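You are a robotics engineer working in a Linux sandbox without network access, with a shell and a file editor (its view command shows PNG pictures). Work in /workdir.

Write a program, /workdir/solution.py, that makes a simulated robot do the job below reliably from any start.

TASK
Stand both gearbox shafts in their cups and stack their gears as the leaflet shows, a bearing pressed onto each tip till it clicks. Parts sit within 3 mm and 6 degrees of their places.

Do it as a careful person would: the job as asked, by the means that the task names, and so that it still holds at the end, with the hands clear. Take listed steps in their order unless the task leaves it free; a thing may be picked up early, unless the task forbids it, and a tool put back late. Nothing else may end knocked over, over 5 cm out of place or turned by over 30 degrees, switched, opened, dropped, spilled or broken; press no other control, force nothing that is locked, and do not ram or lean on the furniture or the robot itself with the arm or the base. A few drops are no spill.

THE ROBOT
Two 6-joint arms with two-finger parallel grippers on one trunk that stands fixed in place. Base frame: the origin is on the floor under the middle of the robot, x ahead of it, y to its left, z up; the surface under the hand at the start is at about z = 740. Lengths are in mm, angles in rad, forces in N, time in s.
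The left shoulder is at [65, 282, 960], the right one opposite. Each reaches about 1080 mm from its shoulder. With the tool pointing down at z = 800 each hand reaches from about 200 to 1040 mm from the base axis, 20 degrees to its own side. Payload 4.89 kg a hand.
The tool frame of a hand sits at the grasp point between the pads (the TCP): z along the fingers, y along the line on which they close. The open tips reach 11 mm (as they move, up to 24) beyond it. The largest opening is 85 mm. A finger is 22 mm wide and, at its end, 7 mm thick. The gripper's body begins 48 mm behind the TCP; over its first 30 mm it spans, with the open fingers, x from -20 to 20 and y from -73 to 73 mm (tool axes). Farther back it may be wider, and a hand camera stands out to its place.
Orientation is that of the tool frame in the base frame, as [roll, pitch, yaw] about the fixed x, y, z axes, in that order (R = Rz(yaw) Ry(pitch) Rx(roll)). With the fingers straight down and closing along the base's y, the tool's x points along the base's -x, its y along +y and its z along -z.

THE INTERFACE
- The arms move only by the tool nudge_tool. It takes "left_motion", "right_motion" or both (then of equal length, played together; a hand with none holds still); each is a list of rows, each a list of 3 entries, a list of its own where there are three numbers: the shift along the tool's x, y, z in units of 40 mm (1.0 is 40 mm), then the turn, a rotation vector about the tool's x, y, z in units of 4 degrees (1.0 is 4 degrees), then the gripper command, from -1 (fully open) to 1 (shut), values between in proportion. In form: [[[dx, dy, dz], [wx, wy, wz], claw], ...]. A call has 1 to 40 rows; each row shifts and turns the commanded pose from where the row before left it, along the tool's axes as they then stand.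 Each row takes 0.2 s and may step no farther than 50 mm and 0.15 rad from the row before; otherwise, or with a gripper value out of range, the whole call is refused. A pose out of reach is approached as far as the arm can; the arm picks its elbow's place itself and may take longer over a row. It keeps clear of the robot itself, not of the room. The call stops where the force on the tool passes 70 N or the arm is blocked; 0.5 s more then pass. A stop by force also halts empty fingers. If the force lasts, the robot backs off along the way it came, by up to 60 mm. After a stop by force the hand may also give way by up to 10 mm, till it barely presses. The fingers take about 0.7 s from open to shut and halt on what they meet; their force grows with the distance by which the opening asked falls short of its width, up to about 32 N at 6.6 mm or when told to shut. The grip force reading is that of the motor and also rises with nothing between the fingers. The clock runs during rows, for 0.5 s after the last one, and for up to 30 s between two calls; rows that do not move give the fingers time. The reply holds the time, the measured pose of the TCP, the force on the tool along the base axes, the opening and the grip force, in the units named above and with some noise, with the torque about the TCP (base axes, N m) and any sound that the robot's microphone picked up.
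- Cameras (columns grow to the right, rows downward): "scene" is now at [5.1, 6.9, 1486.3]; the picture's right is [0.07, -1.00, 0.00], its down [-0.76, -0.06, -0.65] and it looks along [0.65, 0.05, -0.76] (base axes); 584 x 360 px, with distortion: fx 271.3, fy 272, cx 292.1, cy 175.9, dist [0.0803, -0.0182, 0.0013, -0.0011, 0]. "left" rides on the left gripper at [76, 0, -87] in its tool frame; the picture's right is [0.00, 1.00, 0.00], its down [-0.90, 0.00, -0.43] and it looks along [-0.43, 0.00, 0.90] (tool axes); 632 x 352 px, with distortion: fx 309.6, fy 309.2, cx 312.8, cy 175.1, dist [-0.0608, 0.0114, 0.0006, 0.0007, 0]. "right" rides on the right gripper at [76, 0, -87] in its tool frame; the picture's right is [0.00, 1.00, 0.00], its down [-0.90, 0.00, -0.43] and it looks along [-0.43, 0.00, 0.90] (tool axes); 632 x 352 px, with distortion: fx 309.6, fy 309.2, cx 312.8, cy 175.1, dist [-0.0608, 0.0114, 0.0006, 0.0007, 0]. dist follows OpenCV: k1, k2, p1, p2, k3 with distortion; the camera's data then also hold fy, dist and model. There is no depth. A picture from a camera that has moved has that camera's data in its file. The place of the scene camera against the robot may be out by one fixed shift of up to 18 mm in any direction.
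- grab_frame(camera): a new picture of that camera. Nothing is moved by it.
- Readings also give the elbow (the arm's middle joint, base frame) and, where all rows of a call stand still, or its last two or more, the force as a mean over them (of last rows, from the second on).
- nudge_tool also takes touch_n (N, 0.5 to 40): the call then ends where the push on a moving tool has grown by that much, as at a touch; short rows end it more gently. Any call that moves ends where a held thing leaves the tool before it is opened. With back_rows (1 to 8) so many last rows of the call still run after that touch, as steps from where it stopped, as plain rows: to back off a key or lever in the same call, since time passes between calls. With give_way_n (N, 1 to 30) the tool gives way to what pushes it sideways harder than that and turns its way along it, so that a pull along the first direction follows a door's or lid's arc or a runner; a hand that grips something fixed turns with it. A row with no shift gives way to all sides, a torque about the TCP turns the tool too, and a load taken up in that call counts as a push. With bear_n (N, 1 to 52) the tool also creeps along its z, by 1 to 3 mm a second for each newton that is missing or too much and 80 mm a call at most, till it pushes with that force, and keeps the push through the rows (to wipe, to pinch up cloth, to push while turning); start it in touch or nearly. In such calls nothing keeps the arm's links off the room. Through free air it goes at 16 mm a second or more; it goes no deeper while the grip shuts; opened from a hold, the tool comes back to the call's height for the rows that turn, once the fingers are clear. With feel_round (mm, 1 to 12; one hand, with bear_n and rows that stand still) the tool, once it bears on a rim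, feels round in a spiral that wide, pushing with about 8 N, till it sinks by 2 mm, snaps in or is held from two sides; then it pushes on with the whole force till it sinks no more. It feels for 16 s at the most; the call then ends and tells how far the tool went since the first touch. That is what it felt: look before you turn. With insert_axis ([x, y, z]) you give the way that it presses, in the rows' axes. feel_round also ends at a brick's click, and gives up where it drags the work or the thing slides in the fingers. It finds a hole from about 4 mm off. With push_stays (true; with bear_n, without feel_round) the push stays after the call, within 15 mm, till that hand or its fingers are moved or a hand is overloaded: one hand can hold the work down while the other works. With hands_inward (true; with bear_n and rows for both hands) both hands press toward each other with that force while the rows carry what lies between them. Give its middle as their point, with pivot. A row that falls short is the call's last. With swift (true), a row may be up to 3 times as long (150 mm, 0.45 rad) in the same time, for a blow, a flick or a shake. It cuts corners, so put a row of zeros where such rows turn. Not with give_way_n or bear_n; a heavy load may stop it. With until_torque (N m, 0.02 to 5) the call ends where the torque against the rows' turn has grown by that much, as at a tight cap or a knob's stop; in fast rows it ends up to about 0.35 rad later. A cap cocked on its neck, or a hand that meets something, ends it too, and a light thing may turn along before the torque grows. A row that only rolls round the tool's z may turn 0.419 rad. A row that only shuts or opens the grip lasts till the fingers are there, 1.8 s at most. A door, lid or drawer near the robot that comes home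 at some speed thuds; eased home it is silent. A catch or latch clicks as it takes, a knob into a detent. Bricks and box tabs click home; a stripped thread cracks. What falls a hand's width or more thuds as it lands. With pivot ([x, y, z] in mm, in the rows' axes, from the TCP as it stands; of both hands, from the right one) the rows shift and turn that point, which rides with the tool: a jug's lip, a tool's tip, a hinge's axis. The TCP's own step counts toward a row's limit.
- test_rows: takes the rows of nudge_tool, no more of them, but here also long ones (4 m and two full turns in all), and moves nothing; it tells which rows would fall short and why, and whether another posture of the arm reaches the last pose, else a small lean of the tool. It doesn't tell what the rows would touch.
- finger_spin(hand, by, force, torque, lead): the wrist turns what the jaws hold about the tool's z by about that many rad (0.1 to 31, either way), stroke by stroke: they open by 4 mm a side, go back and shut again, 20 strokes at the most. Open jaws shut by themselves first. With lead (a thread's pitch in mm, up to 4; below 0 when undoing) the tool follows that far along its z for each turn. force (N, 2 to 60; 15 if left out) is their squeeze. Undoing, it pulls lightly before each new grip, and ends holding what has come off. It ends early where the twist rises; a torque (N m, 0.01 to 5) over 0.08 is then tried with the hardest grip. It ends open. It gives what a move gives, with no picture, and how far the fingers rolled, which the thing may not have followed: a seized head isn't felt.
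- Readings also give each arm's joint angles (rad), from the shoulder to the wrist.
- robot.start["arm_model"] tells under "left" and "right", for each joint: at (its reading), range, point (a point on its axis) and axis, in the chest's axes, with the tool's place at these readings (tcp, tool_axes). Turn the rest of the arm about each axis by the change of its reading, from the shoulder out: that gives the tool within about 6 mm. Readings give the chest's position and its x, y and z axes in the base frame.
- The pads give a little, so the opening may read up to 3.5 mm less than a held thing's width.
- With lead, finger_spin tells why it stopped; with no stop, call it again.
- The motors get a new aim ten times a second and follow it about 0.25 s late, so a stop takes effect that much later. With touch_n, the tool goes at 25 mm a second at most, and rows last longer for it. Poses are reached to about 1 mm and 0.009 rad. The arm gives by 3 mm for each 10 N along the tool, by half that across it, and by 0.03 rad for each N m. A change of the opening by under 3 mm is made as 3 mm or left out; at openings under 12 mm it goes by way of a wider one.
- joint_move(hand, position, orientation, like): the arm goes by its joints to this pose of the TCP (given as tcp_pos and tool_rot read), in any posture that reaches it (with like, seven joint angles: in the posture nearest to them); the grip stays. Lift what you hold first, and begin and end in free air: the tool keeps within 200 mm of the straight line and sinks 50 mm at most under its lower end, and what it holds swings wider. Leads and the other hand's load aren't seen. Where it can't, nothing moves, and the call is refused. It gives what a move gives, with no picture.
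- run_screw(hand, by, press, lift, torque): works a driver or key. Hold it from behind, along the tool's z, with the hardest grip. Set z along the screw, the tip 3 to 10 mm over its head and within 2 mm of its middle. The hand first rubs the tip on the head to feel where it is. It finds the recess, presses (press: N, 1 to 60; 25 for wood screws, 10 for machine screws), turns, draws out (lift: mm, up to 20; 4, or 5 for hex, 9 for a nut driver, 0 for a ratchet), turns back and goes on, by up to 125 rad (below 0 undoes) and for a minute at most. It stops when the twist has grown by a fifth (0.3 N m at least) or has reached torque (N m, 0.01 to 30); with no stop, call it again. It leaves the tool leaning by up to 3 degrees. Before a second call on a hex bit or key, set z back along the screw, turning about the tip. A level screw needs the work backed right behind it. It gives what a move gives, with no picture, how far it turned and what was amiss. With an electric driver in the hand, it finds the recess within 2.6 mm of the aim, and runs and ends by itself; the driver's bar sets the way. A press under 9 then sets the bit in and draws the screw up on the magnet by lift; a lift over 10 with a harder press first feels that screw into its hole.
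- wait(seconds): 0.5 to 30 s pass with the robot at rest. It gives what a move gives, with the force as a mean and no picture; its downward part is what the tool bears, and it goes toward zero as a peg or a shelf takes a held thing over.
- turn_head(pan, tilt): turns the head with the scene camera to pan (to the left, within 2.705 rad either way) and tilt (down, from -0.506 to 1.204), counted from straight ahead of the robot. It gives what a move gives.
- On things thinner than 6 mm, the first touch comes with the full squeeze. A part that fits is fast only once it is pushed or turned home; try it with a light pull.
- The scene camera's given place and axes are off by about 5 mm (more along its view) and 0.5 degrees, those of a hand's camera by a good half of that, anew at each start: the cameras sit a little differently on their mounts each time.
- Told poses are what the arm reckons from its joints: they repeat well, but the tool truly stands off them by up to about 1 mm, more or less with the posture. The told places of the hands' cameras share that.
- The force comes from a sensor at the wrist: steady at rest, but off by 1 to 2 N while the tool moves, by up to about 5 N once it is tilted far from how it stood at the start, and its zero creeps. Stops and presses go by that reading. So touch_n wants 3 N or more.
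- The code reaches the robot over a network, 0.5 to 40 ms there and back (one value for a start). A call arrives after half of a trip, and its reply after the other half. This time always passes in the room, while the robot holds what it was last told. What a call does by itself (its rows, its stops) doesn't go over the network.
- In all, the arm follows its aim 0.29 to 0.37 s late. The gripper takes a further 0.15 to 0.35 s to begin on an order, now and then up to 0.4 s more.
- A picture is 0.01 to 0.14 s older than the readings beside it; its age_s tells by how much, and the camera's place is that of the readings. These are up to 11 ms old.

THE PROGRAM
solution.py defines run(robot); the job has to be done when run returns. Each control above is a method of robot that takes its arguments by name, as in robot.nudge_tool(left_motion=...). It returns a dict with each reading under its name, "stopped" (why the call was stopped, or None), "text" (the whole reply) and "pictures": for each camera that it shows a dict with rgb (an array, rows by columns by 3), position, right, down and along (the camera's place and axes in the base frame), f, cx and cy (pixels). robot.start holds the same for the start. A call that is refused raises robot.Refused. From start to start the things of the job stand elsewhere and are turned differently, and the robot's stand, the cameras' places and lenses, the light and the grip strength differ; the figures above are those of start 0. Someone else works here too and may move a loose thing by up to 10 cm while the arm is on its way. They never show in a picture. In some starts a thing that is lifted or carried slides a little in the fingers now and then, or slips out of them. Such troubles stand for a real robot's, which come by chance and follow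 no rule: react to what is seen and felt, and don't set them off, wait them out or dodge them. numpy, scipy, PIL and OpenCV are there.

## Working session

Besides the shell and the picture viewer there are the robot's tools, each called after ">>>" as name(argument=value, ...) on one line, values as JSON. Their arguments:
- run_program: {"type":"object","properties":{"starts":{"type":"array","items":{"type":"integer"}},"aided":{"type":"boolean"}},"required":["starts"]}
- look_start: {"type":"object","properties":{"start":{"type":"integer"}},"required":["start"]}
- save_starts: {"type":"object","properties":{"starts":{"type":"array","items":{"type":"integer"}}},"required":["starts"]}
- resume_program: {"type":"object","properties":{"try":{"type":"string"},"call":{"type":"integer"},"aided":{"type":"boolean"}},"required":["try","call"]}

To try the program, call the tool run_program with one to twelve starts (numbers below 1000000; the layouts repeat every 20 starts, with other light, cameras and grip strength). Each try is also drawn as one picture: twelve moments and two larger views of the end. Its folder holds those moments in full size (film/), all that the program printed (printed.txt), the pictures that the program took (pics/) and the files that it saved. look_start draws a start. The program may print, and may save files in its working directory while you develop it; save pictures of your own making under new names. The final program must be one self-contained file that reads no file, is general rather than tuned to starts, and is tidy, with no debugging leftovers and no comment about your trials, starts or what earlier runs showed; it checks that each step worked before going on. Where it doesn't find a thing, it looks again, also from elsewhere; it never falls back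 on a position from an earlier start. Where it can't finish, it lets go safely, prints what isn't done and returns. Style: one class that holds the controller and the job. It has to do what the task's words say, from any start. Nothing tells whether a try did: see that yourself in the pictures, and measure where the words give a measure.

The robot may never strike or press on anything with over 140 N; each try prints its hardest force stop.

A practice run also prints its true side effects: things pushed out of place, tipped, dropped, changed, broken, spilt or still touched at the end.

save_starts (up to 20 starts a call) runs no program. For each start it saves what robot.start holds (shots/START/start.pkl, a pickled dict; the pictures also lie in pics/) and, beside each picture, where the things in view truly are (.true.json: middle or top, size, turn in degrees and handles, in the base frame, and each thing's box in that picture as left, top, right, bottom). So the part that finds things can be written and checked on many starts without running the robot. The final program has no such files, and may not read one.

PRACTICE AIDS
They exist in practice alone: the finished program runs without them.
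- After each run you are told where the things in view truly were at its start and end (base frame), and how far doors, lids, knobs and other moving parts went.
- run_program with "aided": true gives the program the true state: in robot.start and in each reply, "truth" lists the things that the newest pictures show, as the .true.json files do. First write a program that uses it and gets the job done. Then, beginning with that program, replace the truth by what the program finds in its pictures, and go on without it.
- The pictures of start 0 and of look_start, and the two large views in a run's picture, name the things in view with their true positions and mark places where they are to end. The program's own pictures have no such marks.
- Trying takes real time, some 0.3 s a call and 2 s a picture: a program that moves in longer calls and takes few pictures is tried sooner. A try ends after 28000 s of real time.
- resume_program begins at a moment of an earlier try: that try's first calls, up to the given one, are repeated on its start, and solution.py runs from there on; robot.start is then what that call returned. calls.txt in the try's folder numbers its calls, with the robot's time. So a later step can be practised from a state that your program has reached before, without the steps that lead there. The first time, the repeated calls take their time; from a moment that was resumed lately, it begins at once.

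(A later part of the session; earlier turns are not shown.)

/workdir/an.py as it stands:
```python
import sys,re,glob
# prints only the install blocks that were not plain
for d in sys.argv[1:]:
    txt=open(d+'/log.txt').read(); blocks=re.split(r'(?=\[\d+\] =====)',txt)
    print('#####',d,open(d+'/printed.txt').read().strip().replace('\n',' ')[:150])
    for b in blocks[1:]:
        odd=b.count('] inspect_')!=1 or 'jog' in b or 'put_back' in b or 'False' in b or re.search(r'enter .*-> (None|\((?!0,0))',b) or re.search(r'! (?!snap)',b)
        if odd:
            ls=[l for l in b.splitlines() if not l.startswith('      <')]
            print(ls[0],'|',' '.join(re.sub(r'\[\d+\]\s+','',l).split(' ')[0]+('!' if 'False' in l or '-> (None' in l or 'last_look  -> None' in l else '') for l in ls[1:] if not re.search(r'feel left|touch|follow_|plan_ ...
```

```bash
cd /workdir && sed -n 320,601p p2.py
```

```text
                if seen:
                    self.loose.append(seen)
                    return seen
                self.notice(views)
            elif sweeps:
                self.survey(*sweeps.pop(0))
        raise RuntimeError('no %s was found' % kind.name)

    # ------------------------------------------------------------------------------ picking

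    def touch(self, hand, start, depth, opening, axes=DOWN):
        """Lower the fingertips from a place. Gives the height at which they meet something, or None."""
        tips = np.array([-11 * np.sign(round(axes[2, 0], 1)), 0, reach(opening)])
        above = pose(start, axes) @ pose(-tips)
        if self.travel(hand, above, opening) and self.feel(hand, pose(-depth * UP) @ above) > 1.2:
            return apply(self.tool(hand), tips)[2]
        return None

    def obstacles(self, apart_from=None):
        things = [thing for thing in self.loose + self.placed() if thing is not apart_from]
        stand = [block(self.stand @ pose(PLATE * UP), 55, 100, 0)]
        stand += [block(self.stand @ pose(at), 0, 0, 19) for at in CUPS]
        return np.array(self.fixtures + stand + [one for thing in things for one in blocks_of(thing)])

    def gauge_shaft(self, thing, grasp):
        """Correct the height and the slope of a lying shaft by touching its splines in two places."""
        spine = [apply(thing.pose, along * UP) for along in (56, 97)]
        for place in spine:
            felt = self.touch(grasp.hand, place + 24 * UP, 28, 0, grasp.tool[:3, :3])
            if felt is None:
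                return
            place[2] = felt - SPLINE_RADIUS
        thing.pose = pose(spine[0], turn(*lean(unit(spine[1] - spine[0])))) @ pose(-56 * UP)

    def last_look(self, hand, thing):
        """The part as it lies between the open fingers, or None if it is not there any more."""
        view = without(self.look(hand), self.placed())
        if thing.kind in SHAFTS:
            seen = fit_shaft([view], thing.kind, thing.pose)
        else:
            seen = fit([view], thing.kind, [thing.pose], lattice((3, 3, 0), 0.75), (3, 3, 0, 0, 0, 5))
        return seen if seen.score > 0.17 and norm(middle(seen) - middle(thing)) < 3.5 else None

    def close_on(self, hand, thing):
        """Shut the fingers. A washer flat on the ground is pinched lightly, since a hard squeeze ejects it."""
        bite = reach(thing.kind.width) - apply(inv(self.tool(hand)), middle(thing))[2]
        grounded = thing.kind is WASHER and bite < 2.5 and self.feel(hand, pose(-6 * UP) @ self.aim[hand]) > 1
        self.grip(hand, WASHER.width - 1 if grounded else 0)

    def pick(self, thing):
        """Take a part and lift it a little. Tells whether the fingers got hold of it."""
        blocks = self.obstacles(thing)
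        if thing.kind in SHAFTS:
            self.gauge_shaft(thing, plan_grasp(thing, blocks, self.pivots, self.failed))
        grasp = plan_grasp(thing, blocks, self.pivots, self.failed)
        hand, across = grasp.hand, grasp.tool[:3, 1]
        back = unit(UP - across[2] * across)
        above = pose(30 * back) @ grasp.tool
        if grasp.room < 0 and self.travel(hand, pose(120 * UP) @ above, grasp.opening):
            arrived = self.feel(hand, above) < 2
        else:
            arrived = self.travel(hand, above, grasp.opening)
        seen = arrived and self.feel(hand, grasp.tool) < 2.5 and self.last_look(hand, thing)
        if seen:
            aside = (middle(seen) - self.tool(hand)[:3, 3]) @ across
            if abs(aside) > 0.8:
                self.shift(hand, aside * across)
            self.close_on(hand, seen)
        if not (seen and self.holds(hand, thing.kind)):
            self.failed.append(grasp.tool)
            self.grip(hand, grasp.opening)
            self.shift(hand, 30 * back, 10)
            return False
        self.forget(thing)
        self.load = SimpleNamespace(kind=thing.kind, hand=hand, pose=centred(seen, self.tool(hand)))
        away = self.way_out(seen)
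        if away.any():
            self.feel(hand, pose(away + 0.6 * UP) @ self.aim[hand], 6)
        self.feel(hand, pose(16 * UP) @ self.aim[hand], 12)
        return True

    def way_out(self, thing):
        """The level shift that takes a part out from under the washers which overhang it."""
        shift = np.zeros(3)
        for other in self.loose:
            away = middle(thing) - middle(other)
            if other.kind is WASHER and away[2] < -3:
                shift[:2] += unit(away[:2]) * max(3 + (thing.kind.width + WASHER.width) / 2 - norm(away[:2]), 0)
        return shift

    def release(self):
        """Open the fingers, whether or not the load is still between them, and draw back."""
        hand, width = self.load.hand, self.load.kind.width
        self.load = None
        self.grip(hand, width + 9)
        self.shift(hand, 12 * UP, 6)

    def lay_down(self):
        """Set the load on the freest spot of the table before the board, ready for a better grip."""
        hand, blocks = self.load.hand, self.obstacles()[1:]
        spots = apply(self.board, [(-220, SIDES[hand] * y, TABLE) for y in range(60, 301, 40)])
        spot = spots[gaps(spots, blocks)[0].min(1).round(-1).argmax()]
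        if self.travel(hand, laid_at(self.load, spot + 50 * UP)):
            self.feel(hand, laid_at(self.load, spot - 2 * UP))

    # ------------------------------------------------------------------------------ fitting parts

    def on_axis(self, cup, height):
        return apply(self.stand, CUPS[cup] + height * UP)

    def load_height(self):
        return (self.tool(self.load.hand) @ self.load.pose)[2, 3] - self.height(0)

    def seat(self, kind, cup):
        """The height at which the lower face of the next part comes to rest."""
        if kind in SHAFTS:
            return CUP_FLOOR
        if kind is BEARING:
            return SHOULDER
        below = [part for part in self.built if part.cup == cup and part.kind is not BUSH][-1]
        return below.pose[2, 3] + (below.kind.steps[1][2] if below.kind in SHAFTS else below.kind.height)

    def follow_load(self, view):
        """See how the load sits between the fingers."""
        load, tool = self.load, self.tool(self.load.hand)
        where = tool @ load.pose
        if load.kind in SHAFTS:
            seen = fit([view], load.kind, [where], lattice((8,), 0.5) * where[:3, 2], (0, 0, 3, 0, 0, 0), where[:3, :3])
        else:
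            axes = tool[:3, :3]
            seen = fit([view], load.kind, [where], lattice((1, 0, 0), 0.5) @ axes.T, (1, 0.3, 0, 0, 0, 5), axes)
            centre = pose(middle(seen), axes)
            guesses = [centre @ pose(axes=turn(y=pitch)) @ inv(centre) @ where for pitch in (0, -8, 8, -16, 16)]
            slid = fit([view], load.kind, guesses, lattice((7, 0, 7), 0.7) @ axes.T, (3, 0.3, 3, 0, 8, 5), axes)
            shifted = norm(project(view, middle(slid)) - project(view, apply(tool, middle(load)))) > 6
            tipped = slid.pose[:3, 2] @ where[:3, 2] < 0.995
            if (shifted or tipped) and slid.score > 1.3 * seen.score:
                seen = slid
        if seen.score > (0.08 if load.kind in SHAFTS else 0.17):
            load.pose = inv(tool) @ seen.pose

    def follow_stand(self, view):
        """See where the stand is now. Tells whether it is about where it was."""
        load = SimpleNamespace(kind=self.load.kind, pose=self.tool(self.load.hand) @ self.load.pose)
        stand = fit([without(view, self.placed() + [load])], STAND, [self.stand], lattice((6, 6, 0), 1),
                    (5, 5, 2, 0, 0, 5))
        if stand.score > 0.22:
            self.stand = pose((*stand.pose[:2, 3], self.height(0)), stand.pose[:3, :3])
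        return stand.score > 0.22

    def over(self, cup, height, aside=(0, 0), spin=0):
        return held_over(self.load, self.on_axis(cup, height) + (*aside, 0), heading(self.stand[:3, :3]) + spin)

    def line_up(self, cup, height):
        """Bring the load over a cup and look at both. Tells whether the load is still held."""
        hand = self.load.hand
        for _ in range(3):
            self.travel(hand, self.over(cup, height))
            if not self.keeps_load():
                return False
            view = self.look(hand)
            self.follow_load(view)
            if self.follow_stand(view):
                return True
            self.find_stand(hand)
        raise RuntimeError('the gear stand was not seen under the part')

    def enter(self, cup, mouth, goal, needed, force):
        """Lower the load past a mouth by the needed depth, feeling for the way in. Gives the shift that worked."""
        hand = self.load.hand
        for aside in ((0, 0), (1.3, 0), (-1.3, 0), (0, 1.3), (0, -1.3), (2.6, 0), (-2.6, 0), (4, 0), (-4, 0)):
            self.move(hand, self.over(cup, mouth + 5, aside), 8)
            if self.keeps_load():
                self.feel(hand, self.over(cup, goal, aside), force)
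            if not self.keeps_load():
                break
            if self.load_height() < mouth - needed:
                return aside
            self.shift(hand, (mouth + 5 - self.load_height()) * UP, 8)
        return None

    def pass_shoulder(self, cup, goal, aside):
        """Turn and shift a ring that rests on the ends of the splines till it starts down them."""
        def peck(spin, nudge=(0, 0)):
            if self.keeps_load() and self.load_height() > max(goal + 1, SHOULDER - 4):
                self.shift(self.load.hand, (SHOULDER + 1 - self.load_height()) * UP, 4)
                self.move(self.load.hand, self.over(cup, SHOULDER + 1, np.add(aside, nudge), spin))
                self.feel(self.load.hand, self.over(cup, goal, np.add(aside, nudge), spin))
            return self.load_height(), spin

        _, deepest = min([(self.load_height(), 0)] + [peck(spin) for spin in (20, -20) if self.load.kind.keyed])
        for shift in ((1, 0), (-1, 0), (0, 1), (0, -1)):
            peck(deepest, shift)

    def deliver(self, cup):
        """Lower a shaft into its cup, or feed a ring down as far as the palm allows. Tells whether it went in."""
        kind = self.load.kind
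        if abs(pitch_of(self.load)) > STEEPEST or not self.line_up(cup, 10 if kind in SHAFTS else TIP + 13):
            return False
        if kind in SHAFTS:
            return bool(self.enter(cup, 0, CUP_FLOOR + 1, needed=10, force=7))
        goal = max(self.seat(kind, cup) + 1, TIP - 44 - self.load.pose[2, 3])
        aside = self.enter(cup, TIP, goal, needed=6, force=4)
        if aside:
            self.pass_shoulder(cup, goal, aside)
        return bool(aside)

    def excess(self, hand, kind, cup):
        """By how much the top of the stack is felt above where the new part's should be."""
        top = self.seat(kind, cup) + kind.height
        opening = 0 if kind in SHAFTS else 40 if kind is LARGE_DRILLED else 19.5
        palm_in_the_way = top < TIP - 64
        felt = self.touch(hand, self.on_axis(cup, TIP + 12), TIP + 17 - top, opening,
                          pointing(heading(self.stand[:3, :3]), -30 * palm_in_the_way))
        return -5 if felt is None else felt - self.height(top)

    def jog(self, hand, kind, cup, height, yaw, spin):
        """Take a ring that has caught on the shaft, turn it a little, lower it and let it go again."""
        place = self.on_axis(cup, max(height + min(kind.height - 5, 2), TIP - 68) + reach(kind.width))
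        self.travel(hand, pose(place + 25 * UP, pointing(yaw)), kind.width + 9)
        self.feel(hand, pose(place, pointing(yaw)))
        self.grip(hand, 0)
        if self.holds(hand, kind):
            self.feel(hand, pose(4 * UP) @ self.aim[hand], 8)
            self.move(hand, pose(self.aim[hand][:3, 3], pointing(yaw + spin)))
            self.feel(hand, pose(-8 * UP) @ self.aim[hand])
        self.grip(hand, kind.width + 9)

    def settled(self, hand, kind, cup):
        """Feel whether the part is in its place, and help it down if it has caught on the way."""
        for yaw, spin in ((0, 22), (-60, 22), (60, -15), (-30, 30), (30, -22), (-75, 12), (75, -30), (0, 15)):
            excess = self.excess(hand, kind, cup)
            if excess < 1.7 or kind in SHAFTS:
                return abs(excess) < min(kind.height - 0.6, 3)
            self.jog(hand, kind, cup, self.seat(kind, cup) + excess, yaw, spin)
        raise RuntimeError('the %s does not go down to its place' % kind.name)

    def press_bearing(self, hand, cup):
        for force in (30, 40):
            self.touch(hand, self.on_axis(cup, TIP + 4), 16, 17, pointing(heading(self.stand[:3, :3])))
            self.shift(hand, -25 * UP, 1.5, touch_n=force)
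            self.rise(hand)
            if self.clicked:
                return
        raise RuntimeError('the bearing did not click')

    def install(self, kind, cup):
        self.clicked = False
        for _ in range(15):
            if not self.pick(self.locate(kind, cup)):
                continue
            hand = self.load.hand
            if not self.deliver(cup) and self.keeps_load():
                self.lay_down()
            self.release()
            left_at = self.tool(hand)[:3, 3]
            if norm((left_at - self.on_axis(cup, 0))[:2]) < 25 and self.settled(hand, kind, cup):
                if kind is BEARING:
                    self.press_bearing(hand, cup)
                self.built.append(SimpleNamespace(kind=kind, cup=cup, pose=pose(CUPS[cup] + self.seat(kind, cup) * UP)))
                return
            self.notice(self.look_about(left_at))
        raise RuntimeError('the %s could not be put in place' % kind.name)

    def run(self):
        try:
            self.set_up()
            for kind, cup in LEAFLET:
                self.install(kind, cup)
            print('Both shafts are built and both bearings have clicked.')
        except (RuntimeError, self.robot.Refused) as trouble:
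            print('Stopped: %s.' % trouble)
            print('Not done: %s.' % ', '.join(kind.name for kind, _ in LEAFLET[len(self.built):]))
            if self.load:
                self.lay_down()
                self.release()
        for hand in SIDES:
            self.park(hand)


def run(robot):
    GearboxJob(robot).run()
```

```bash
cd /workdir; python an.py runs/024_* | cut -c1-260; cat blk.sh; cat dbg.py
```

```text
##### runs/024_start0 Stopped: no blue necked gear was found. Not done: blue necked gear, collar, small gear, thrust washer, bush, large drilled gear, thrust washer, steel 
[205] ===== 4 thrust washer t 366.6 | inspect_ring last_look pick enter pass_shoulder deliver excess inspect_ring last_look pick lay_down ! FLIP notice
[267] ===== 5 blue necked gear t 469.0 | inspect_ring! notice inspect_ring last_look pick deliver! lay_down notice notice survey notice survey inspect_ring! notice
##### runs/024_start1 Stopped: no steel necked gear was found. Not done: steel necked gear, collar, plain gear, large plain gear, thrust washer, bearing, bearing. cpu 949 r
[233] ===== 5 blue necked gear t 414.0 | inspect_ring last_look! pick! inspect_ring! notice inspect_ring last_look pick enter pass_shoulder deliver excess
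[402] ===== 10 large drilled gear t 660.7 | inspect_ring last_look pick enter pass_shoulder deliver excess jog excess
[440] ===== 11 thrust washer t 733.9 | inspect_ring last_look pick enter pass_shoulder deliver excess inspect_ring last_look pick lay_down ! FLIP notice
[502] ===== 12 steel necked gear t 847.1 | inspect_ring last_look pick deliver! lay_down notice notice survey inspect_ring! notice notice survey inspect_ring! notice
##### runs/024_start10 Stopped: no blue necked gear was found. Not done: blue necked gear, collar, small gear, thrust washer, bush, large drilled gear, thrust washer, steel 
[207] ===== 4 thrust washer t 375.4 | inspect_ring last_look pick enter pass_shoulder deliver excess inspect_ring last_look pick lay_down ! FLIP notice
[269] ===== 5 blue necked gear t 480.5 | inspect_ring last_look pick deliver! lay_down notice notice survey inspect_ring! notice notice survey
##### runs/024_start11 Both shafts are built and both bearings have clicked. cpu 63 rss 213
[380] ===== 9 bush t 624.9 | inspect_ring last_look! pick! inspect_ring! notice inspect_ring last_look pick enter pass_shoulder deliver excess
[504] ===== 13 collar t 829.4 | inspect_ring last_look pick ! deliver! notice inspect_ring last_look pick enter pass_shoulder deliver excess
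[550] ===== 14 plain gear t 895.1 | inspect_ring last_look pick ! deliver! notice inspect_ring last_look pick enter pass_shoulder deliver excess
[698] ===== 18 bearing t 1109.0 | inspect_ring last_look pick ! deliver! notice inspect_ring last_look pick enter pass_shoulder deliver excess ! press_bearing
##### runs/024_start12 Both shafts are built and both bearings have clicked. cpu 56 rss 214
##### runs/024_start14 Both shafts are built and both bearings have clicked. cpu 87 rss 214
[206] ===== 4 thrust washer t 377.2 | inspect_ring last_look pick ! DROP deliver! notice inspect_ring last_look pick enter pass_shoulder deliver excess
[332] ===== 8 thrust washer t 564.5 | inspect_ring last_look pick ! DROP deliver! notice inspect_ring last_look pick enter pass_shoulder deliver excess notice inspect_ring last_look pick enter pass_shoulder deliver excess
[453] ===== 10 large drilled gear t 737.6 | inspect_ring last_look pick ! DROP deliver! notice inspect_ring last_look pick enter pass_shoulder deliver excess
[502] ===== 11 thrust washer t 820.0 | inspect_ring last_look pick ! DROP deliver! notice inspect_ring last_look pick enter pass_shoulder deliver excess
[611] ===== 14 plain gear t 982.8 | inspect_ring last_look pick ! DROP deliver! notice inspect_ring last_look pick enter pass_shoulder deliver excess
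[660] ===== 15 large plain gear t 1052.2 | inspect_ring last_look pick ! DROP deliver! notice inspect_ring last_look pick enter pass_shoulder deliver excess
[714] ===== 16 thrust washer t 1124.3 | inspect_ring last_look pick deliver! notice inspect_ring last_look pick enter pass_shoulder deliver excess
[763] ===== 17 bearing t 1190.0 | inspect_ring last_look pick ! DROP deliver! notice inspect_ring last_look pick enter pass_shoulder deliver excess ! press_bearing
##### runs/024_start15 Both shafts are built and both bearings have clicked. cpu 56 rss 209
[307] ===== 8 thrust washer t 501.4 | inspect_ring last_look pick enter pass_shoulder deliver excess jog excess jog excess
[409] ===== 10 large drilled gear t 645.1 | inspect_ring pick! inspect_ring! notice inspect_ring last_look pick enter pass_shoulder deliver excess
##### runs/024_start16 Both shafts are built and both bearings have clicked. cpu 58 rss 214
[85] ===== 0 pinion shaft t 131.8 | inspect_shaft gauge_shaft last_look pick enter deliver excess
[364] ===== 9 bush t 600.5 | inspect_ring last_look! pick! inspect_ring! notice inspect_ring last_look pick enter pass_shoulder deliver excess
[565] ===== 16 thrust washer t 919.6 | inspect_ring last_look pick enter pass_shoulder deliver excess jog excess jog excess
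##### runs/024_start17 Both shafts are built and both bearings have clicked. cpu 117 rss 221
[119] ===== 1 flanged shaft t 224.1 | inspect_shaft gauge_shaft last_look pick ! DROP deliver! notice inspect_shaft gauge_shaft last_look pick deliver! lay_down notice inspect_shaft gauge_shaft last_look pick enter deliver excess
[256] ===== 3 drilled gear t 470.1 | inspect_ring last_look pick ! DROP deliver! notice inspect_ring last_look! pick! inspect_ring! notice inspect_ring last_look pick enter pass_shoulder deliver excess
[349] ===== 5 blue necked gear t 609.7 | inspect_ring last_look pick ! DROP deliver! notice inspect_ring last_look pick enter pass_shoulder deliver excess
[535] ===== 10 large drilled gear t 885.3 | inspect_ring last_look pick ! DROP deliver! notice inspect_ring last_look pick enter pass_shoulder deliver excess
[583] ===== 11 thrust washer t 960.8 | inspect_ring last_look pick ! DROP deliver! notice inspect_ring last_look pick enter pass_shoulder deliver excess
[681] ===== 14 plain gear t 1121.8 | inspect_ring last_look pick ! DROP deliver! notice inspect_ring last_look pick enter pass_shoulder deliver excess
[832] ===== 18 bearing t 1333.7 | inspect_ring last_look pick ! DROP deliver! notice inspect_ring last_look pick enter pass_shoulder deliver excess ! press_bearing
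##### runs/024_start18 Stopped: the flanged shaft could not be put in place. Not done: flanged shaft, thrust washer, drilled gear, thrust washer, blue necked gear, collar, s
[122] ===== 1 flanged shaft t 228.1 | inspect_shaft gauge_shaft last_look pick ! DROP deliver! notice inspect_shaft gauge_shaft pick! inspect_shaft gauge_shaft pick! inspect_shaft gauge_shaft last_look pick deliver! lay_down notice inspect_shaft gauge_shaft la
##### runs/024_start19 Both shafts are built and both bearings have clicked. cpu 62 rss 221
[234] ===== 5 blue necked gear t 412.7 | inspect_ring last_look! pick! inspect_ring! notice inspect_ring last_look pick enter pass_shoulder deliver excess
[606] ===== 17 bearing t 964.1 | inspect_ring last_look pick enter pass_shoulder deliver excess ! press_bearing
##### runs/024_start9 Stopped: the thrust washer does not go down to its place. Not done: thrust washer, drilled gear, thrust washer, blue necked gear, collar, small gear, 
[158] ===== 2 thrust washer t 283.9 | inspect_ring last_look pick ! DROP deliver! notice inspect_ring last_look pick enter deliver! excess jog excess jog excess jog excess jog excess jog excess jog excess jog excess jog
sed -n "/===== $2 /,/===== $(($2+1)) /p" runs/$1/log.txt | grep -v '^      <' | cut -c1-${3:-260}


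# ======== development wrapper ========
import pickle, time, traceback
np.set_printoptions(precision=1, suppress=True, linewidth=200)
class Rec:
    def __init__(s, robot):
        s.r = robot; s.start = robot.start; s.Refused = robot.Refused; s.n = 0; s.np = 0; s.truth = robot.start.get('truth')
        s.f = open('rec.pkl', 'wb') if type(robot).__name__ != 'Fake' else None
        s.save('start', {}, robot.start)
    def save(s, name, k, r):
        r = dict(r); r['pictures'] = {c: {**p, 'rgb': cv2.imencode('.png', p['rgb'], [cv2.IMWRITE_PNG_COMPRESSION, 1])[1]} for c, p in (r.get('pictures') or {}).items()} if s.f else 0
        if s.f: pickle.dump((name, k, r), s.f); s.f.flush()
    def __getattr__(s, name):
        def call(**k):
            r = getattr(s.r, name)(**k); s.n += 1; s.save(name, k, r); s.truth = r.get('truth') or s.truth
            st = r.get('stopped') or ''
            if r.get('heard') or (st and 'changed by' not in st) or 'out of reach' in r.get('text', ''):
                log('    !', r.get('heard'), st[:70], 'REACH' if 'out of reach' in r.get('text', '') else '', r.get('left_tcp_pos' if 'left_motion' in k else 'right_tcp_pos'))
            return r
        return call
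G = SimpleNamespace()
def log(*a): print('[%d]' % G.rec.n, *a, file=G.out, flush=True)
def fmt(x):
    if isinstance(x, Kind): return x.name
    if isinstance(x, SimpleNamespace) and hasattr(x, 'kind'):
        t = min(G.rec.truth or [], key=lambda t: norm(middle(x) - t['centre']), default=None)
        e = ' err%s' % (middle(x) - t['centre']) + ('/%d' % t['tilt'] if t['tilt'] else '') if t and norm(middle(x) - t['centre']) < 15 else ''
        return '<%s %s lean%s s%.2f%s>' % (x.kind.name, middle(x), lean(x.pose[:3, 2])[:2], getattr(x, 'score', 0), e)
    if isinstance(x, SimpleNamespace) and hasattr(x, 'room'):
        return '<yaw %d lean%s open %.0f room %.1f cost %.1f z %.1f>' % (heading(x.tool[:3, :3] @ DOWN), lean(-x.tool[:3, 2])[:2], x.opening, x.room, x.cost, x.tool[2, 3])
    if isinstance(x, SimpleNamespace): return 'v'
    if isinstance(x, np.ndarray): return str(x[:3, 3]) if x.shape == (4, 4) else str(x) if x.size < 5 else '#'
    if isinstance(x, (list, tuple)): return '(' + ','.join(map(fmt, x)) + ')' if len(x) < 5 else '..'
    if isinstance(x, float): return '%.1f' % x
    return str(x)
def traced(f, after=None, args=True):
    def g(*a, **k):
        t = time.process_time(); r = f(*a, **k); t = time.process_time() - t
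        log(f.__name__, ' '.join(fmt(x) for x in a if not isinstance(x, GearboxJob)) if args else '', '->', fmt(r), after(a[0]) if after else '', '%.0fs' % t if t > 3 else '')
        return r
    return g
def held(j): return fmt(SimpleNamespace(kind=j.load.kind, pose=j.tool(j.load.hand) @ j.load.pose)) + ' in hand %s' % middle(j.load) if j.load else ''
J = GearboxJob
for n in ('excess', 'jog', 'enter', 'pass_shoulder', 'press_bearing', 'lay_down', 'deliver', 'survey', 'inspect_ring', 'inspect_shaft', 'touch'): setattr(J, n, traced(getattr(J, n)))
J.last_look = traced(J.last_look, args=False)
J.calibrate = traced(J.calibrate, lambda j: [m[:3, 3] for m in j.mount.values()])
J.find_stand = traced(J.find_stand, lambda j: j.stand[:3, 3])
J.follow_stand = traced(J.follow_stand, lambda j: j.stand[:3, 3])
J.follow_load = traced(J.follow_load, held)
J.gauge_shaft = traced(J.gauge_shaft)
J.pick = traced(J.pick, held, False)
J.notice = traced(J.notice, lambda j: 'missing %s' % [k.name for k in j.missing(RINGS + SHAFTS)] + ''.join('\n      ' + fmt(t) for t in j.loose))
_feel = J.feel
def feel(j, hand, goal, force=4):
    r = _feel(j, hand, goal, force)
    if j.load and r > 1.5: log('      feel left %.1f h %.1f F' % (r, j.load_height()), j.reply[hand + '_wrist_force'], j.reply[hand + '_torque'], held(j))
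    return r
J.feel = feel
plan_grasp = traced(plan_grasp, args=False)
_install = J.install
def save_state(j):
    if G.rec.f: pickle.dump({k: v for k, v in vars(j).items() if k not in ('robot', 'reply', 'loose', 'built')} | {k: [{**vars(t), 'kind': t.kind.name} for t in getattr(j, k)] for k in ('loose', 'built')}, open('state%d.pkl' % G.rec.n, 'wb'))
def install(j, kind, cup):
    log('=====', len(j.built), kind.name, 't', j.reply['t']); save_state(j); _install(j, kind, cup)
def finish():
    import resource; print('cpu %.0f rss %d' % (time.process_time(), resource.getrusage(0).ru_maxrss / 1e3))
J.install = install
def run(robot):
    G.rec = Rec(robot); G.out = open('log.txt', 'w') if G.rec.f else None
    GearboxJob(G.rec).run()
    finish()
```

```bash
cd /workdir && cat rv.py; cat drops.py; cat mk.sh; cat rp.py
```

```text
import glob, re, functools
from final import *
import final as S
from rp import load, dec
from u import L,W,grid
np.set_printoptions(precision=2,suppress=True,linewidth=200)
KINDS={k.name:k for k in RINGS+SHAFTS}
load=functools.lru_cache(3)(load)
def job_at(run,call):
    R=load(run); ns=sorted(int(re.findall(r'state(\d+)',f)[0]) for f in glob.glob(f'runs/{run}/state*.pkl'))
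    n=max([m for m in ns if m<=call] or ns[:1]); st=L(f'runs/{run}/state{n}.pkl')
    j=GearboxJob(SimpleNamespace(start=R[0][2],grab_frame=lambda camera:dec(R[call][2])))
    for k in ('loose','built'): st[k]=[SimpleNamespace(**{**t,'kind':KINDS[t['kind']]}) for t in st[k]]
    if 'steel' not in st and not getattr(job_at,'busy',0): st['steel']=steel_of(run)
    vars(j).update(st); j.reply=[r for _,_,r in R[:call+1] if 'left_tcp_pos' in r][-1]
    return j
def view(run,call):
    R=load(run); j=job_at(run,call); h=R[call][1]['camera']; v=j.look(h); v.tool=j.tool(h); v.job=j; v.hand=h; v.truth=R[call][2].get('truth'); v.w=j.width(h); return v
def frames(run): return [i for i,(n,k,r) in enumerate(load(run)) if n=='grab_frame']
def bright(im): return (255*(im/255.)**.6).astype(np.uint8)
def draw(v,th,half=60,zoom=2,mark=True):
    uv=seen_edges(v,th.kind,th.pose)[1]; c=(uv.min(0)+uv.max(0))/2
    A=np.array([[zoom,0,zoom*(half-c[0])],[0,zoom,zoom*(half-c[1])]])
    im=cv2.warpAffine(bright(v.rgb),A,(int(2*half*zoom),)*2,flags=cv2.INTER_CUBIC)
    for q in np.round(uv*zoom+A[:,2]).astype(int):
        if mark and 0<=q.min() and q.max()<im.shape[0]: cv2.circle(im,tuple(map(int,q)),1,(255,0,255),-1)
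    return im
def T(kind,p): return SimpleNamespace(kind=kind,pose=p)

@functools.lru_cache(None)
def steel_of(r):
    job_at.busy=1; n=min(int(re.findall(r'state(\d+)',f)[0]) for f in glob.glob(f'runs/{r}/state*.pkl')); fr=[c for c in frames(r) if c<=n]
    vs={h:view(r,[c for c in fr[:-12] if load(r)[c][1]['camera']==h][-1]) for h in SIDES}; job_at.busy=0
    return {h:steel_tint(v,v.job.stand) for h,v in vs.items()}

# ======== practice: let parts go on purpose ========
STARTS = {0: [664, 309, 1058], 1: [523, 202, 1050], 2: [649, 328, 1043], 3: [553, 277, 1071], 4: [636, 209, 1019], 5: [654, 294, 1086], 6: [540, 148, 1091], 7: [596, 268, 1098], 8: [645, 309, 1058], 9: [563, 287, 1058], 10: [562, 222, 1050], 11: [648, 274, 1035], 12: [609, 173, 1063], 13: [611, 449, 1086], 14: [629, 371, 1070], 15: [645, 251, 999], 16: [553, 92, 1034], 17: [596, 248, 1030], 18: [600, 131, 1041], 19: [682, 386, 993]}
def arm_drops(layouts, chance, kinds=None):
    _line_up = J.line_up
    def line_up(j, cup, height):
        lay = min(STARTS, key=lambda i: norm(np.subtract(STARTS[i], j.robot.start['left_tcp_pos'])))
        if not hasattr(G, 'rng'): G.rng = np.random.default_rng(int(j.mount['left'][2, 3] * -1000)); G.done = set()
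        kind, hand = j.load.kind, j.load.hand
        first = len(j.built) not in G.done; G.done.add(len(j.built))
        if lay in layouts and first and G.rng.random() < (kinds or {}).get(kind, chance):
            j.rise(hand); goal = j.over(cup, height); goal[2, 3] = j.clear_height(); u = G.rng.uniform(0.0, 0.9)
            if kind not in SHAFTS and G.rng.random() < 0.5: goal = goal @ pose(axes=turn(y=G.rng.uniform(0, 50)))
            def loose_play(hand, steps, **o):
                k = int(u * max(len(steps) - 3, 1))
                rows = [[(s[:3, 3] / 40).tolist(), (np.degrees(Rotation.from_matrix(s[:3, :3]).as_rotvec()) / 4).tolist(), 1 if i < k else 1 - 2 * (kind.width + 12) / 85] for i, s in enumerate(steps[:k + 2])]
                j.reply = j.robot.nudge_tool(**{hand + '_motion': rows}); return True
            j.play = loose_play; j.move(hand, goal); del j.play
            j.grip(hand, kind.width + 12); j.grip(hand, 0); log('DROP', kind.name, '%.2f' % u); return False
        return _line_up(j, cup, height)
    J.line_up = line_up

def layout_of(j): return min(STARTS, key=lambda i: norm(np.subtract(STARTS[i], j.robot.start['left_tcp_pos'])))
def arm_flips(plan):
    _inst = J.install
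    def install(j, kind, cup):
        if kind in plan.get(layout_of(j), ()):
            thing = j.locate(kind, cup); h = hand_for(middle(thing)); w = kind.width
            if j.pick(thing):
                j.lay_down(); p = apply(j.tool(h) @ j.load.pose, 6 * UP); j.release()
                g = pose(p + 2 * UP, pointing(0, 45)) @ pose((4, 0, 4 - reach(w)))
                j.travel(h, pose(25 * UP) @ g, w + 9); j.feel(h, g); j.grip(h, 0); j.shift(h, 125 * UP, 20)
                j.move(h, pose(p + (0, 0, 135), pointing(0, 0)))
                j.move(h, pose((p[0] - 10, 0, p[2] + 135), pointing(-70 * SIDES[h], -80))); j.grip(h, w + 15)
                j.move(h, pose((p[0], 0, p[2] + 200), DOWN)); log('FLIP', kind.name)
                j.notice(j.look_about(np.array((p[0], 0, p[2]))))
        _inst(j, kind, cup)
    J.install = install
cat p1.py p2.py > final.py; if [ "$1" = final ]; then cp final.py solution.py; else cat final.py dbg.py > solution.py; fi
import pickle, cv2, numpy as np, sys
def load(run, pics=False):
    out=[]
    with open(f'runs/{run}/rec.pkl','rb') as f:
        while True:
            try: out.append(pickle.load(f))
            except Exception: break
    return out
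def dec(r):
    r=dict(r); r['pictures']={c:{**p,'rgb':cv2.imdecode(p['rgb'],1)} for c,p in r['pictures'].items()}; return r
if __name__=='__main__':
    R=load(sys.argv[1]); t=0
    for i in range(int(sys.argv[2]),int(sys.argv[3])+1):
        n,k,r=R[i]; h='left' if 'left_motion' in k or k.get('hand')=='left' else 'right'
        o={a:b for a,b in k.items() if 'motion' not in a}
        if 't' in r:
            print(i,h[0],len(k.get(h+'_motion',[])),o or '','dt %.1f'%(r['t']-t),r[h+'_tcp_pos'],r[h+'_tool_rot'],'w',r[h+'_grip_width'],'F',r[h+'_wrist_force'],r[h+'_torque'],(r['stopped'] or '')[:18],r.get('heard') or ''); t=r['t']
        else: print(i,n)
```

```bash
cd /workdir && sh blk.sh 024_start9 2 200
```

```text
[158] ===== 2 thrust washer t 283.9
[166] inspect_ring <thrust washer [595.4 219.5 763.4] lean[0. 0.] s0.60 err[ 0.4 -0.5 -0.6]> -> (<thrust washer [595.3 219.6 764.7] lean[0. 0.] s0.80 err[ 0.3 -0.4  0.7]>,(v,v,v))  
[166] plan_grasp  -> <yaw 59 lean[ 0. -0.] open 37 room 3.8 cost 0.7 z 784.2>  
[170] last_look  -> <thrust washer [595.1 219.7 764.7] lean[0. 0.] s0.57 err[ 0.1 -0.3  0.7]>  
[172] pick  -> True <thrust washer [595.6 219.3 780.3] lean[-0.  -0.1] s0.00 err[ 0.6 -0.7  0.3]/2> in hand [ 0.1  0.  20.8] 
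[174]     ! thud   [645.4, 172.2, 920.1]
[176] DROP thrust washer 0.52
[176] deliver 0 -> False  
[184] notice (v,v,v) -> None missing []
[190] inspect_ring <thrust washer [633.2 183.2 757.7] lean[-31.9 -13.1] s0.62 err[ 0.2  0.2 -0.3]/35> -> (<thrust washer [633.1 183.1 757.6] lean[-31.8 -12.9] s0.63 err[ 0.1  0.1 -0.4]/35>,(v,v,v))  
[190] plan_grasp  -> <yaw -46 lean[-21.1  -2.2] open 37 room 2.5 cost 24.0 z 781.7>  5s
[194] last_look  -> <thrust washer [633.5 182.3 757.6] lean[-31.5 -13.6] s0.53 err[ 0.5 -0.7 -0.4]/35>  
[198] pick  -> True <thrust washer [634.3 183.  773.1] lean[-32. -13.] s0.00 err[ 0.3 -1.  -1.9]/37> in hand [ 2.6  0.  22.2] 5s
[202] follow_load v -> None <thrust washer [687.3 134.2 896.5] lean[ 0.9 -7.3] s0.00 err[ 1.3 -0.8 -0.5]/10> in hand [ 1.2 -0.2 20.6] 
[202] follow_stand v -> True [684.8  79.5 793.3] 
[204] enter 0 88 22.4 -> None  
[204] deliver 0 -> False  
[210] touch left [684.8 134.5 893.3] 90.0 19.5 # -> 862.8  
[210] excess left thrust washer 0 -> 54.5  
[220] jog left thrust washer 0 67.5 0 22 -> None  
[224] touch left [684.8 134.5 893.3] 90.0 19.5 # -> 864.1  
[224] excess left thrust washer 0 -> 55.8  
[230] jog left thrust washer 0 68.8 -60 22 -> None  
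[234] touch left [684.8 134.5 893.3] 90.0 19.5 # -> 864.2  
[234] excess left thrust washer 0 -> 55.9  
[240] jog left thrust washer 0 68.9 60 -15 -> None  
[244] touch left [684.8 134.5 893.3] 90.0 19.5 # -> 864.2  
[244] excess left thrust washer 0 -> 55.9  
[250] jog left thrust washer 0 68.9 -30 30 -> None  
[254] touch left [684.8 134.5 893.3] 90.0 19.5 # -> 864.3  
[254] excess left thrust washer 0 -> 56.0  
[260] jog left thrust washer 0 69.0 30 -22 -> None  
[264] touch left [684.8 134.5 893.3] 90.0 19.5 # -> 864.5  
[264] excess left thrust washer 0 -> 56.2  
[270] jog left thrust washer 0 69.2 -75 12 -> None  
[274] touch left [684.8 134.5 893.3] 90.0 19.5 # -> 863.7  
[274] excess left thrust washer 0 -> 55.4  
[280] jog left thrust washer 0 68.4 75 -30 -> None  
[285] touch left [684.8 134.5 893.3] 90.0 19.5 # -> 864.1  
[285] excess left thrust washer 0 -> 55.8  
[295] jog left thrust washer 0 68.8 0 15 -> None  
```

```bash
cd /workdir && sh blk.sh 024_start18 1 200 | head -70
```

```text
[122] ===== 1 flanged shaft t 228.1
[130] inspect_shaft <flanged shaft [ 816.8 -201.4  763. ] lean[98.7  7. ] s0.45 err[0.8 0.6 0. ]/92> -> (<flanged shaft [ 816.6 -202.4  761.1] lean[94.   0.6] s0.60 err[ 0.6 -0.4 -1.9]/92>,(v,v,v))  
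[130] plan_grasp  -> <yaw -89 lean[47.   0.3] open 25 room 1.2 cost 12.8 z 775.2>  
[134] touch right [ 816.6 -199.4  785.4] 28 0 # -> 770.7  
[139] touch right [ 816.9 -240.3  782.5] 28 0 # -> 769.3  
[139] gauge_shaft <flanged shaft [ 816.6 -202.4  762.2] lean[92.   0.6] s0.60 err[ 0.6 -0.4 -0.8]/92> <yaw -89 lean[47.   0.3] open 25 room 1.2 cost 12.8 z 775.2> -> None  
[139] plan_grasp  -> <yaw -89 lean[47.   0.3] open 25 room 1.2 cost 12.1 z 775.4>  
[144] last_look  -> <flanged shaft [ 817.8 -202.3  762. ] lean[91.8  5.3] s0.26 err[ 1.8 -0.3 -1. ]/92>  
[147] pick  -> True <flanged shaft [ 817.9 -202.3  778.6] lean[91.9  0.6] s0.00 err[-1.1 -0.3 -2.4]/92> in hand [ 0.8  0.  19.6] 
[149]     ! thud   [774.2, -202.8, 977.0]
[151] DROP flanged shaft 0.28
[151] deliver 1 -> False  
[159] notice (v,v,v) -> None missing []
[165] inspect_shaft <flanged shaft [ 810.  -219.5  760.7] lean[65.9 72.8] s0.57 err[ 0.   0.5 -0.3]/96> -> (<flanged shaft [ 810.  -219.9  761.2] lean[65.4 72.5] s0.64 err[0.  0.1 0.2]/96>,(v,v,v))  
[165] plan_grasp  -> <yaw -42 lean[ 0. -0.] open 36 room -14.5 cost 410.7 z 779.3>  
[169] touch right [ 807.8 -217.9  785.6] 28 0 # -> 770.3  
[174] touch right [ 838.  -245.1  780.1] 28 0 # -> 766.2  
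[174] gauge_shaft <flanged shaft [ 810.  -219.9  761.6] lean[64.2 71.1] s0.64 err[-3.  -2.9  0.6]/96> <yaw -42 lean[ 0. -0.] open 36 room -14.5 cost 410.7 z 779.3> -> None  
[174] plan_grasp  -> <yaw -42 lean[ 0. -0.] open 36 room -14.5 cost 410.8 z 779.7>  
[180] pick  -> False  
[187] inspect_shaft <flanged shaft [ 810.  -219.9  761.6] lean[64.2 71.1] s0.64 err[-3.  -2.9  0.6]/96> -> (<flanged shaft [ 812.9 -217.1  760.1] lean[68.  70.2] s0.61 err[-0.1 -0.1 -0.9]/96>,(v,v,v))
[187] plan_grasp  -> <yaw -44 lean[ 0. -0.] open 36 room -17.5 cost 491.3 z 778.2>  
[191] touch right [ 810.7 -215.   784.5] 28 0 # -> 770.6  
[196] touch right [ 839.9 -243.3  778.9] 28 0 # -> 766.2  
[196] gauge_shaft <flanged shaft [ 812.9 -217.1  761.8] lean[66.9 69.1] s0.61 err[-0.1 -0.1  0.8]/96> <yaw -44 lean[ 0. -0.] open 36 room -17.5 cost 491.3 z 778.2> -> None  
[196] plan_grasp  -> <yaw -44 lean[ 0. -0.] open 36 room -17.5 cost 491.4 z 779.9>  
[202] pick  -> False  
[209] inspect_shaft <flanged shaft [ 812.9 -217.1  761.8] lean[66.9 69.1] s0.61 err[-0.1 -0.1  0.8]/96> -> (<flanged shaft [ 812.7 -217.1  761.9] lean[68.  70.9] s0.63 err[-0.3 -0.1  0.9]/96>,(v,v,v))
[209] plan_grasp  -> <yaw -43 lean[ 0. -0.] open 36 room -17.2 cost 491.6 z 780.0>  
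[213] touch right [ 810.5 -215.1  786.3] 28 0 # -> 770.6  
[218] touch right [ 839.8 -243.2  780.5] 28 0 # -> 766.5  
[218] gauge_shaft <flanged shaft [ 812.7 -217.1  761.9] lean[66.3 69.1] s0.63 err[-0.3 -0.1  0.9]/96> <yaw -43 lean[ 0. -0.] open 36 room -17.2 cost 491.6 z 780.0> -> None  
[218] plan_grasp  -> <yaw -43 lean[ 0. -0.] open 36 room -17.2 cost 491.7 z 780.0>  
[224] last_look  -> <flanged shaft [ 812.9 -216.4  762. ] lean[66.3 69.1] s0.46 err[-0.1  0.6  1. ]/96>  
[226] pick  -> True <flanged shaft [ 812.1 -217.2  778. ] lean[66.3 68.9] s0.00 err[-0.9 -0.2  1. ]/96> in hand [-1.   0.  18.9] 
[226] deliver 1 -> False  
[231]       feel left 19.0 h -35.8 F [0.0, 0.2, -2.4] [-0.03, 0.02, 0.01] <flanged shaft [ 464.5 -180.1  757.3] lean[90.2 -0.2] s0.00 err[-0.5 -1.1  2.3]/90> in hand [-1.   0.  18.9]
[231] lay_down  -> None  
[240] notice (v,v,v) -> None missing []
[246] inspect_shaft <flanged shaft [ 466.5 -181.6  749.6] lean[101.1   2.6] s0.43 err[ 1.5 -0.6 -2.4]/96> -> (<flanged shaft [ 466.2 -182.   751.5] lean[99.9  1.1] s0.45 err[ 1.2 -1.  -0.5]/96>,(v,v,v
[246] plan_grasp  -> <yaw -89 lean[47.   0.5] open 36 room 4.3 cost 2.1 z 767.0>  
[250] touch right [ 466.2 -179.   776. ] 28 0 # -> 759.7  
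[255] touch right [ 466.6 -219.4  768.9] 28 0 # -> 755.4  
[255] gauge_shaft <flanged shaft [ 466.2 -182.   750.9] lean[96.1  1.1] s0.45 err[ 0.2 -1.  -1.1]/96> <yaw -89 lean[47.   0.5] open 36 room 4.3 cost 2.1 z 767.0> -> None  
[255] plan_grasp  -> <yaw -89 lean[47.   0.5] open 36 room 3.9 cost 2.1 z 766.8>  
[260] last_look  -> None  
[262] pick  -> False  
[269] inspect_shaft <flanged shaft [ 466.2 -182.   750.9] lean[96.1  1.1] s0.45 err[ 1.2 -1.  -1.1]/96> -> (<flanged shaft [ 465.7 -182.9  750.9] lean[97.  -0.1] s0.52 err[ 0.7 -1.9 -1.1]/96>,(v,v,v))
[269] plan_grasp  -> <yaw -90 lean[47. -0.] open 36 room 4.7 cost 7.5 z 767.2>  
[273] touch right [ 465.7 -179.9  775.3] 28 0 # -> 759.6  
[278] touch right [ 465.7 -220.6  770.3] 28 0 # -> 755.4  
[278] gauge_shaft <flanged shaft [ 465.7 -182.9  750.9] lean[95.9 -0.1] s0.52 err[ 0.7 -1.9 -1.1]/96> <yaw -90 lean[47. -0.] open 36 room 4.7 cost 7.5 z 767.2> -> None  
[278] plan_grasp  -> <yaw -90 lean[47. -0.] open 36 room 3.3 cost 7.4 z 766.5>  
[283] last_look  -> None  
[285] pick  -> False  
[292] inspect_shaft <flanged shaft [ 465.7 -182.9  750.9] lean[95.9 -0.1] s0.52 err[ 0.7 -1.9 -1.1]/96> -> (<flanged shaft [ 465.8 -182.9  750.6] lean[97.   0.2] s0.49 err[ 0.8 -1.9 -1.4]/96>,(v,v,v))
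[292] plan_grasp  -> <yaw -89 lean[47.   0.1] open 36 room 7.0 cost 9.5 z 768.4>  
[296] touch right [ 465.8 -179.9  775. ] 28 0 # -> 759.6  
[301] touch right [ 465.9 -220.6  769.9] 28 0 # -> 755.0  
[301] gauge_shaft <flanged shaft [ 465.8 -182.9  750.8] lean[96.4  0.2] s0.49 err[-0.2 -1.9 -1.2]/96> <yaw -89 lean[47.   0.1] open 36 room 7.0 cost 9.5 z 768.4> -> None  
[301] plan_grasp  -> <yaw -89 lean[47.   0.1] open 36 room 7.6 cost 9.5 z 768.7>  
[306] last_look  -> None  
[308] pick  -> False  
[315] inspect_shaft <flanged shaft [ 465.8 -182.9  750.8] lean[96.4  0.2] s0.49 err[ 0.8 -1.9 -1.2]/96> -> (<flanged shaft [ 465.7 -182.7  751.3] lean[97.3 -0.1] s0.50 err[ 0.7 -1.7 -0.7]/96>,(v,v,v))
[315] plan_grasp  -> <yaw -90 lean[47. -0.] open 36 room 4.3 cost 14.1 z 767.0>  
[319] touch right [ 465.7 -179.8  775.6] 28 0 # -> 759.6  
[324] touch right [ 465.7 -220.4  770.5] 28 0 # -> 755.3  
[324] gauge_shaft <flanged shaft [ 465.7 -182.7  750.9] lean[96.  -0.1] s0.50 err[ 0.7 -1.7 -1.1]/96> <yaw -90 lean[47. -0.] open 36 room 4.3 cost 14.1 z 767.0> -> None  
[324] plan_grasp  -> <yaw -90 lean[47. -0.] open 36 room 3.8 cost 14.1 z 766.8>  
[329] last_look  -> None  
```

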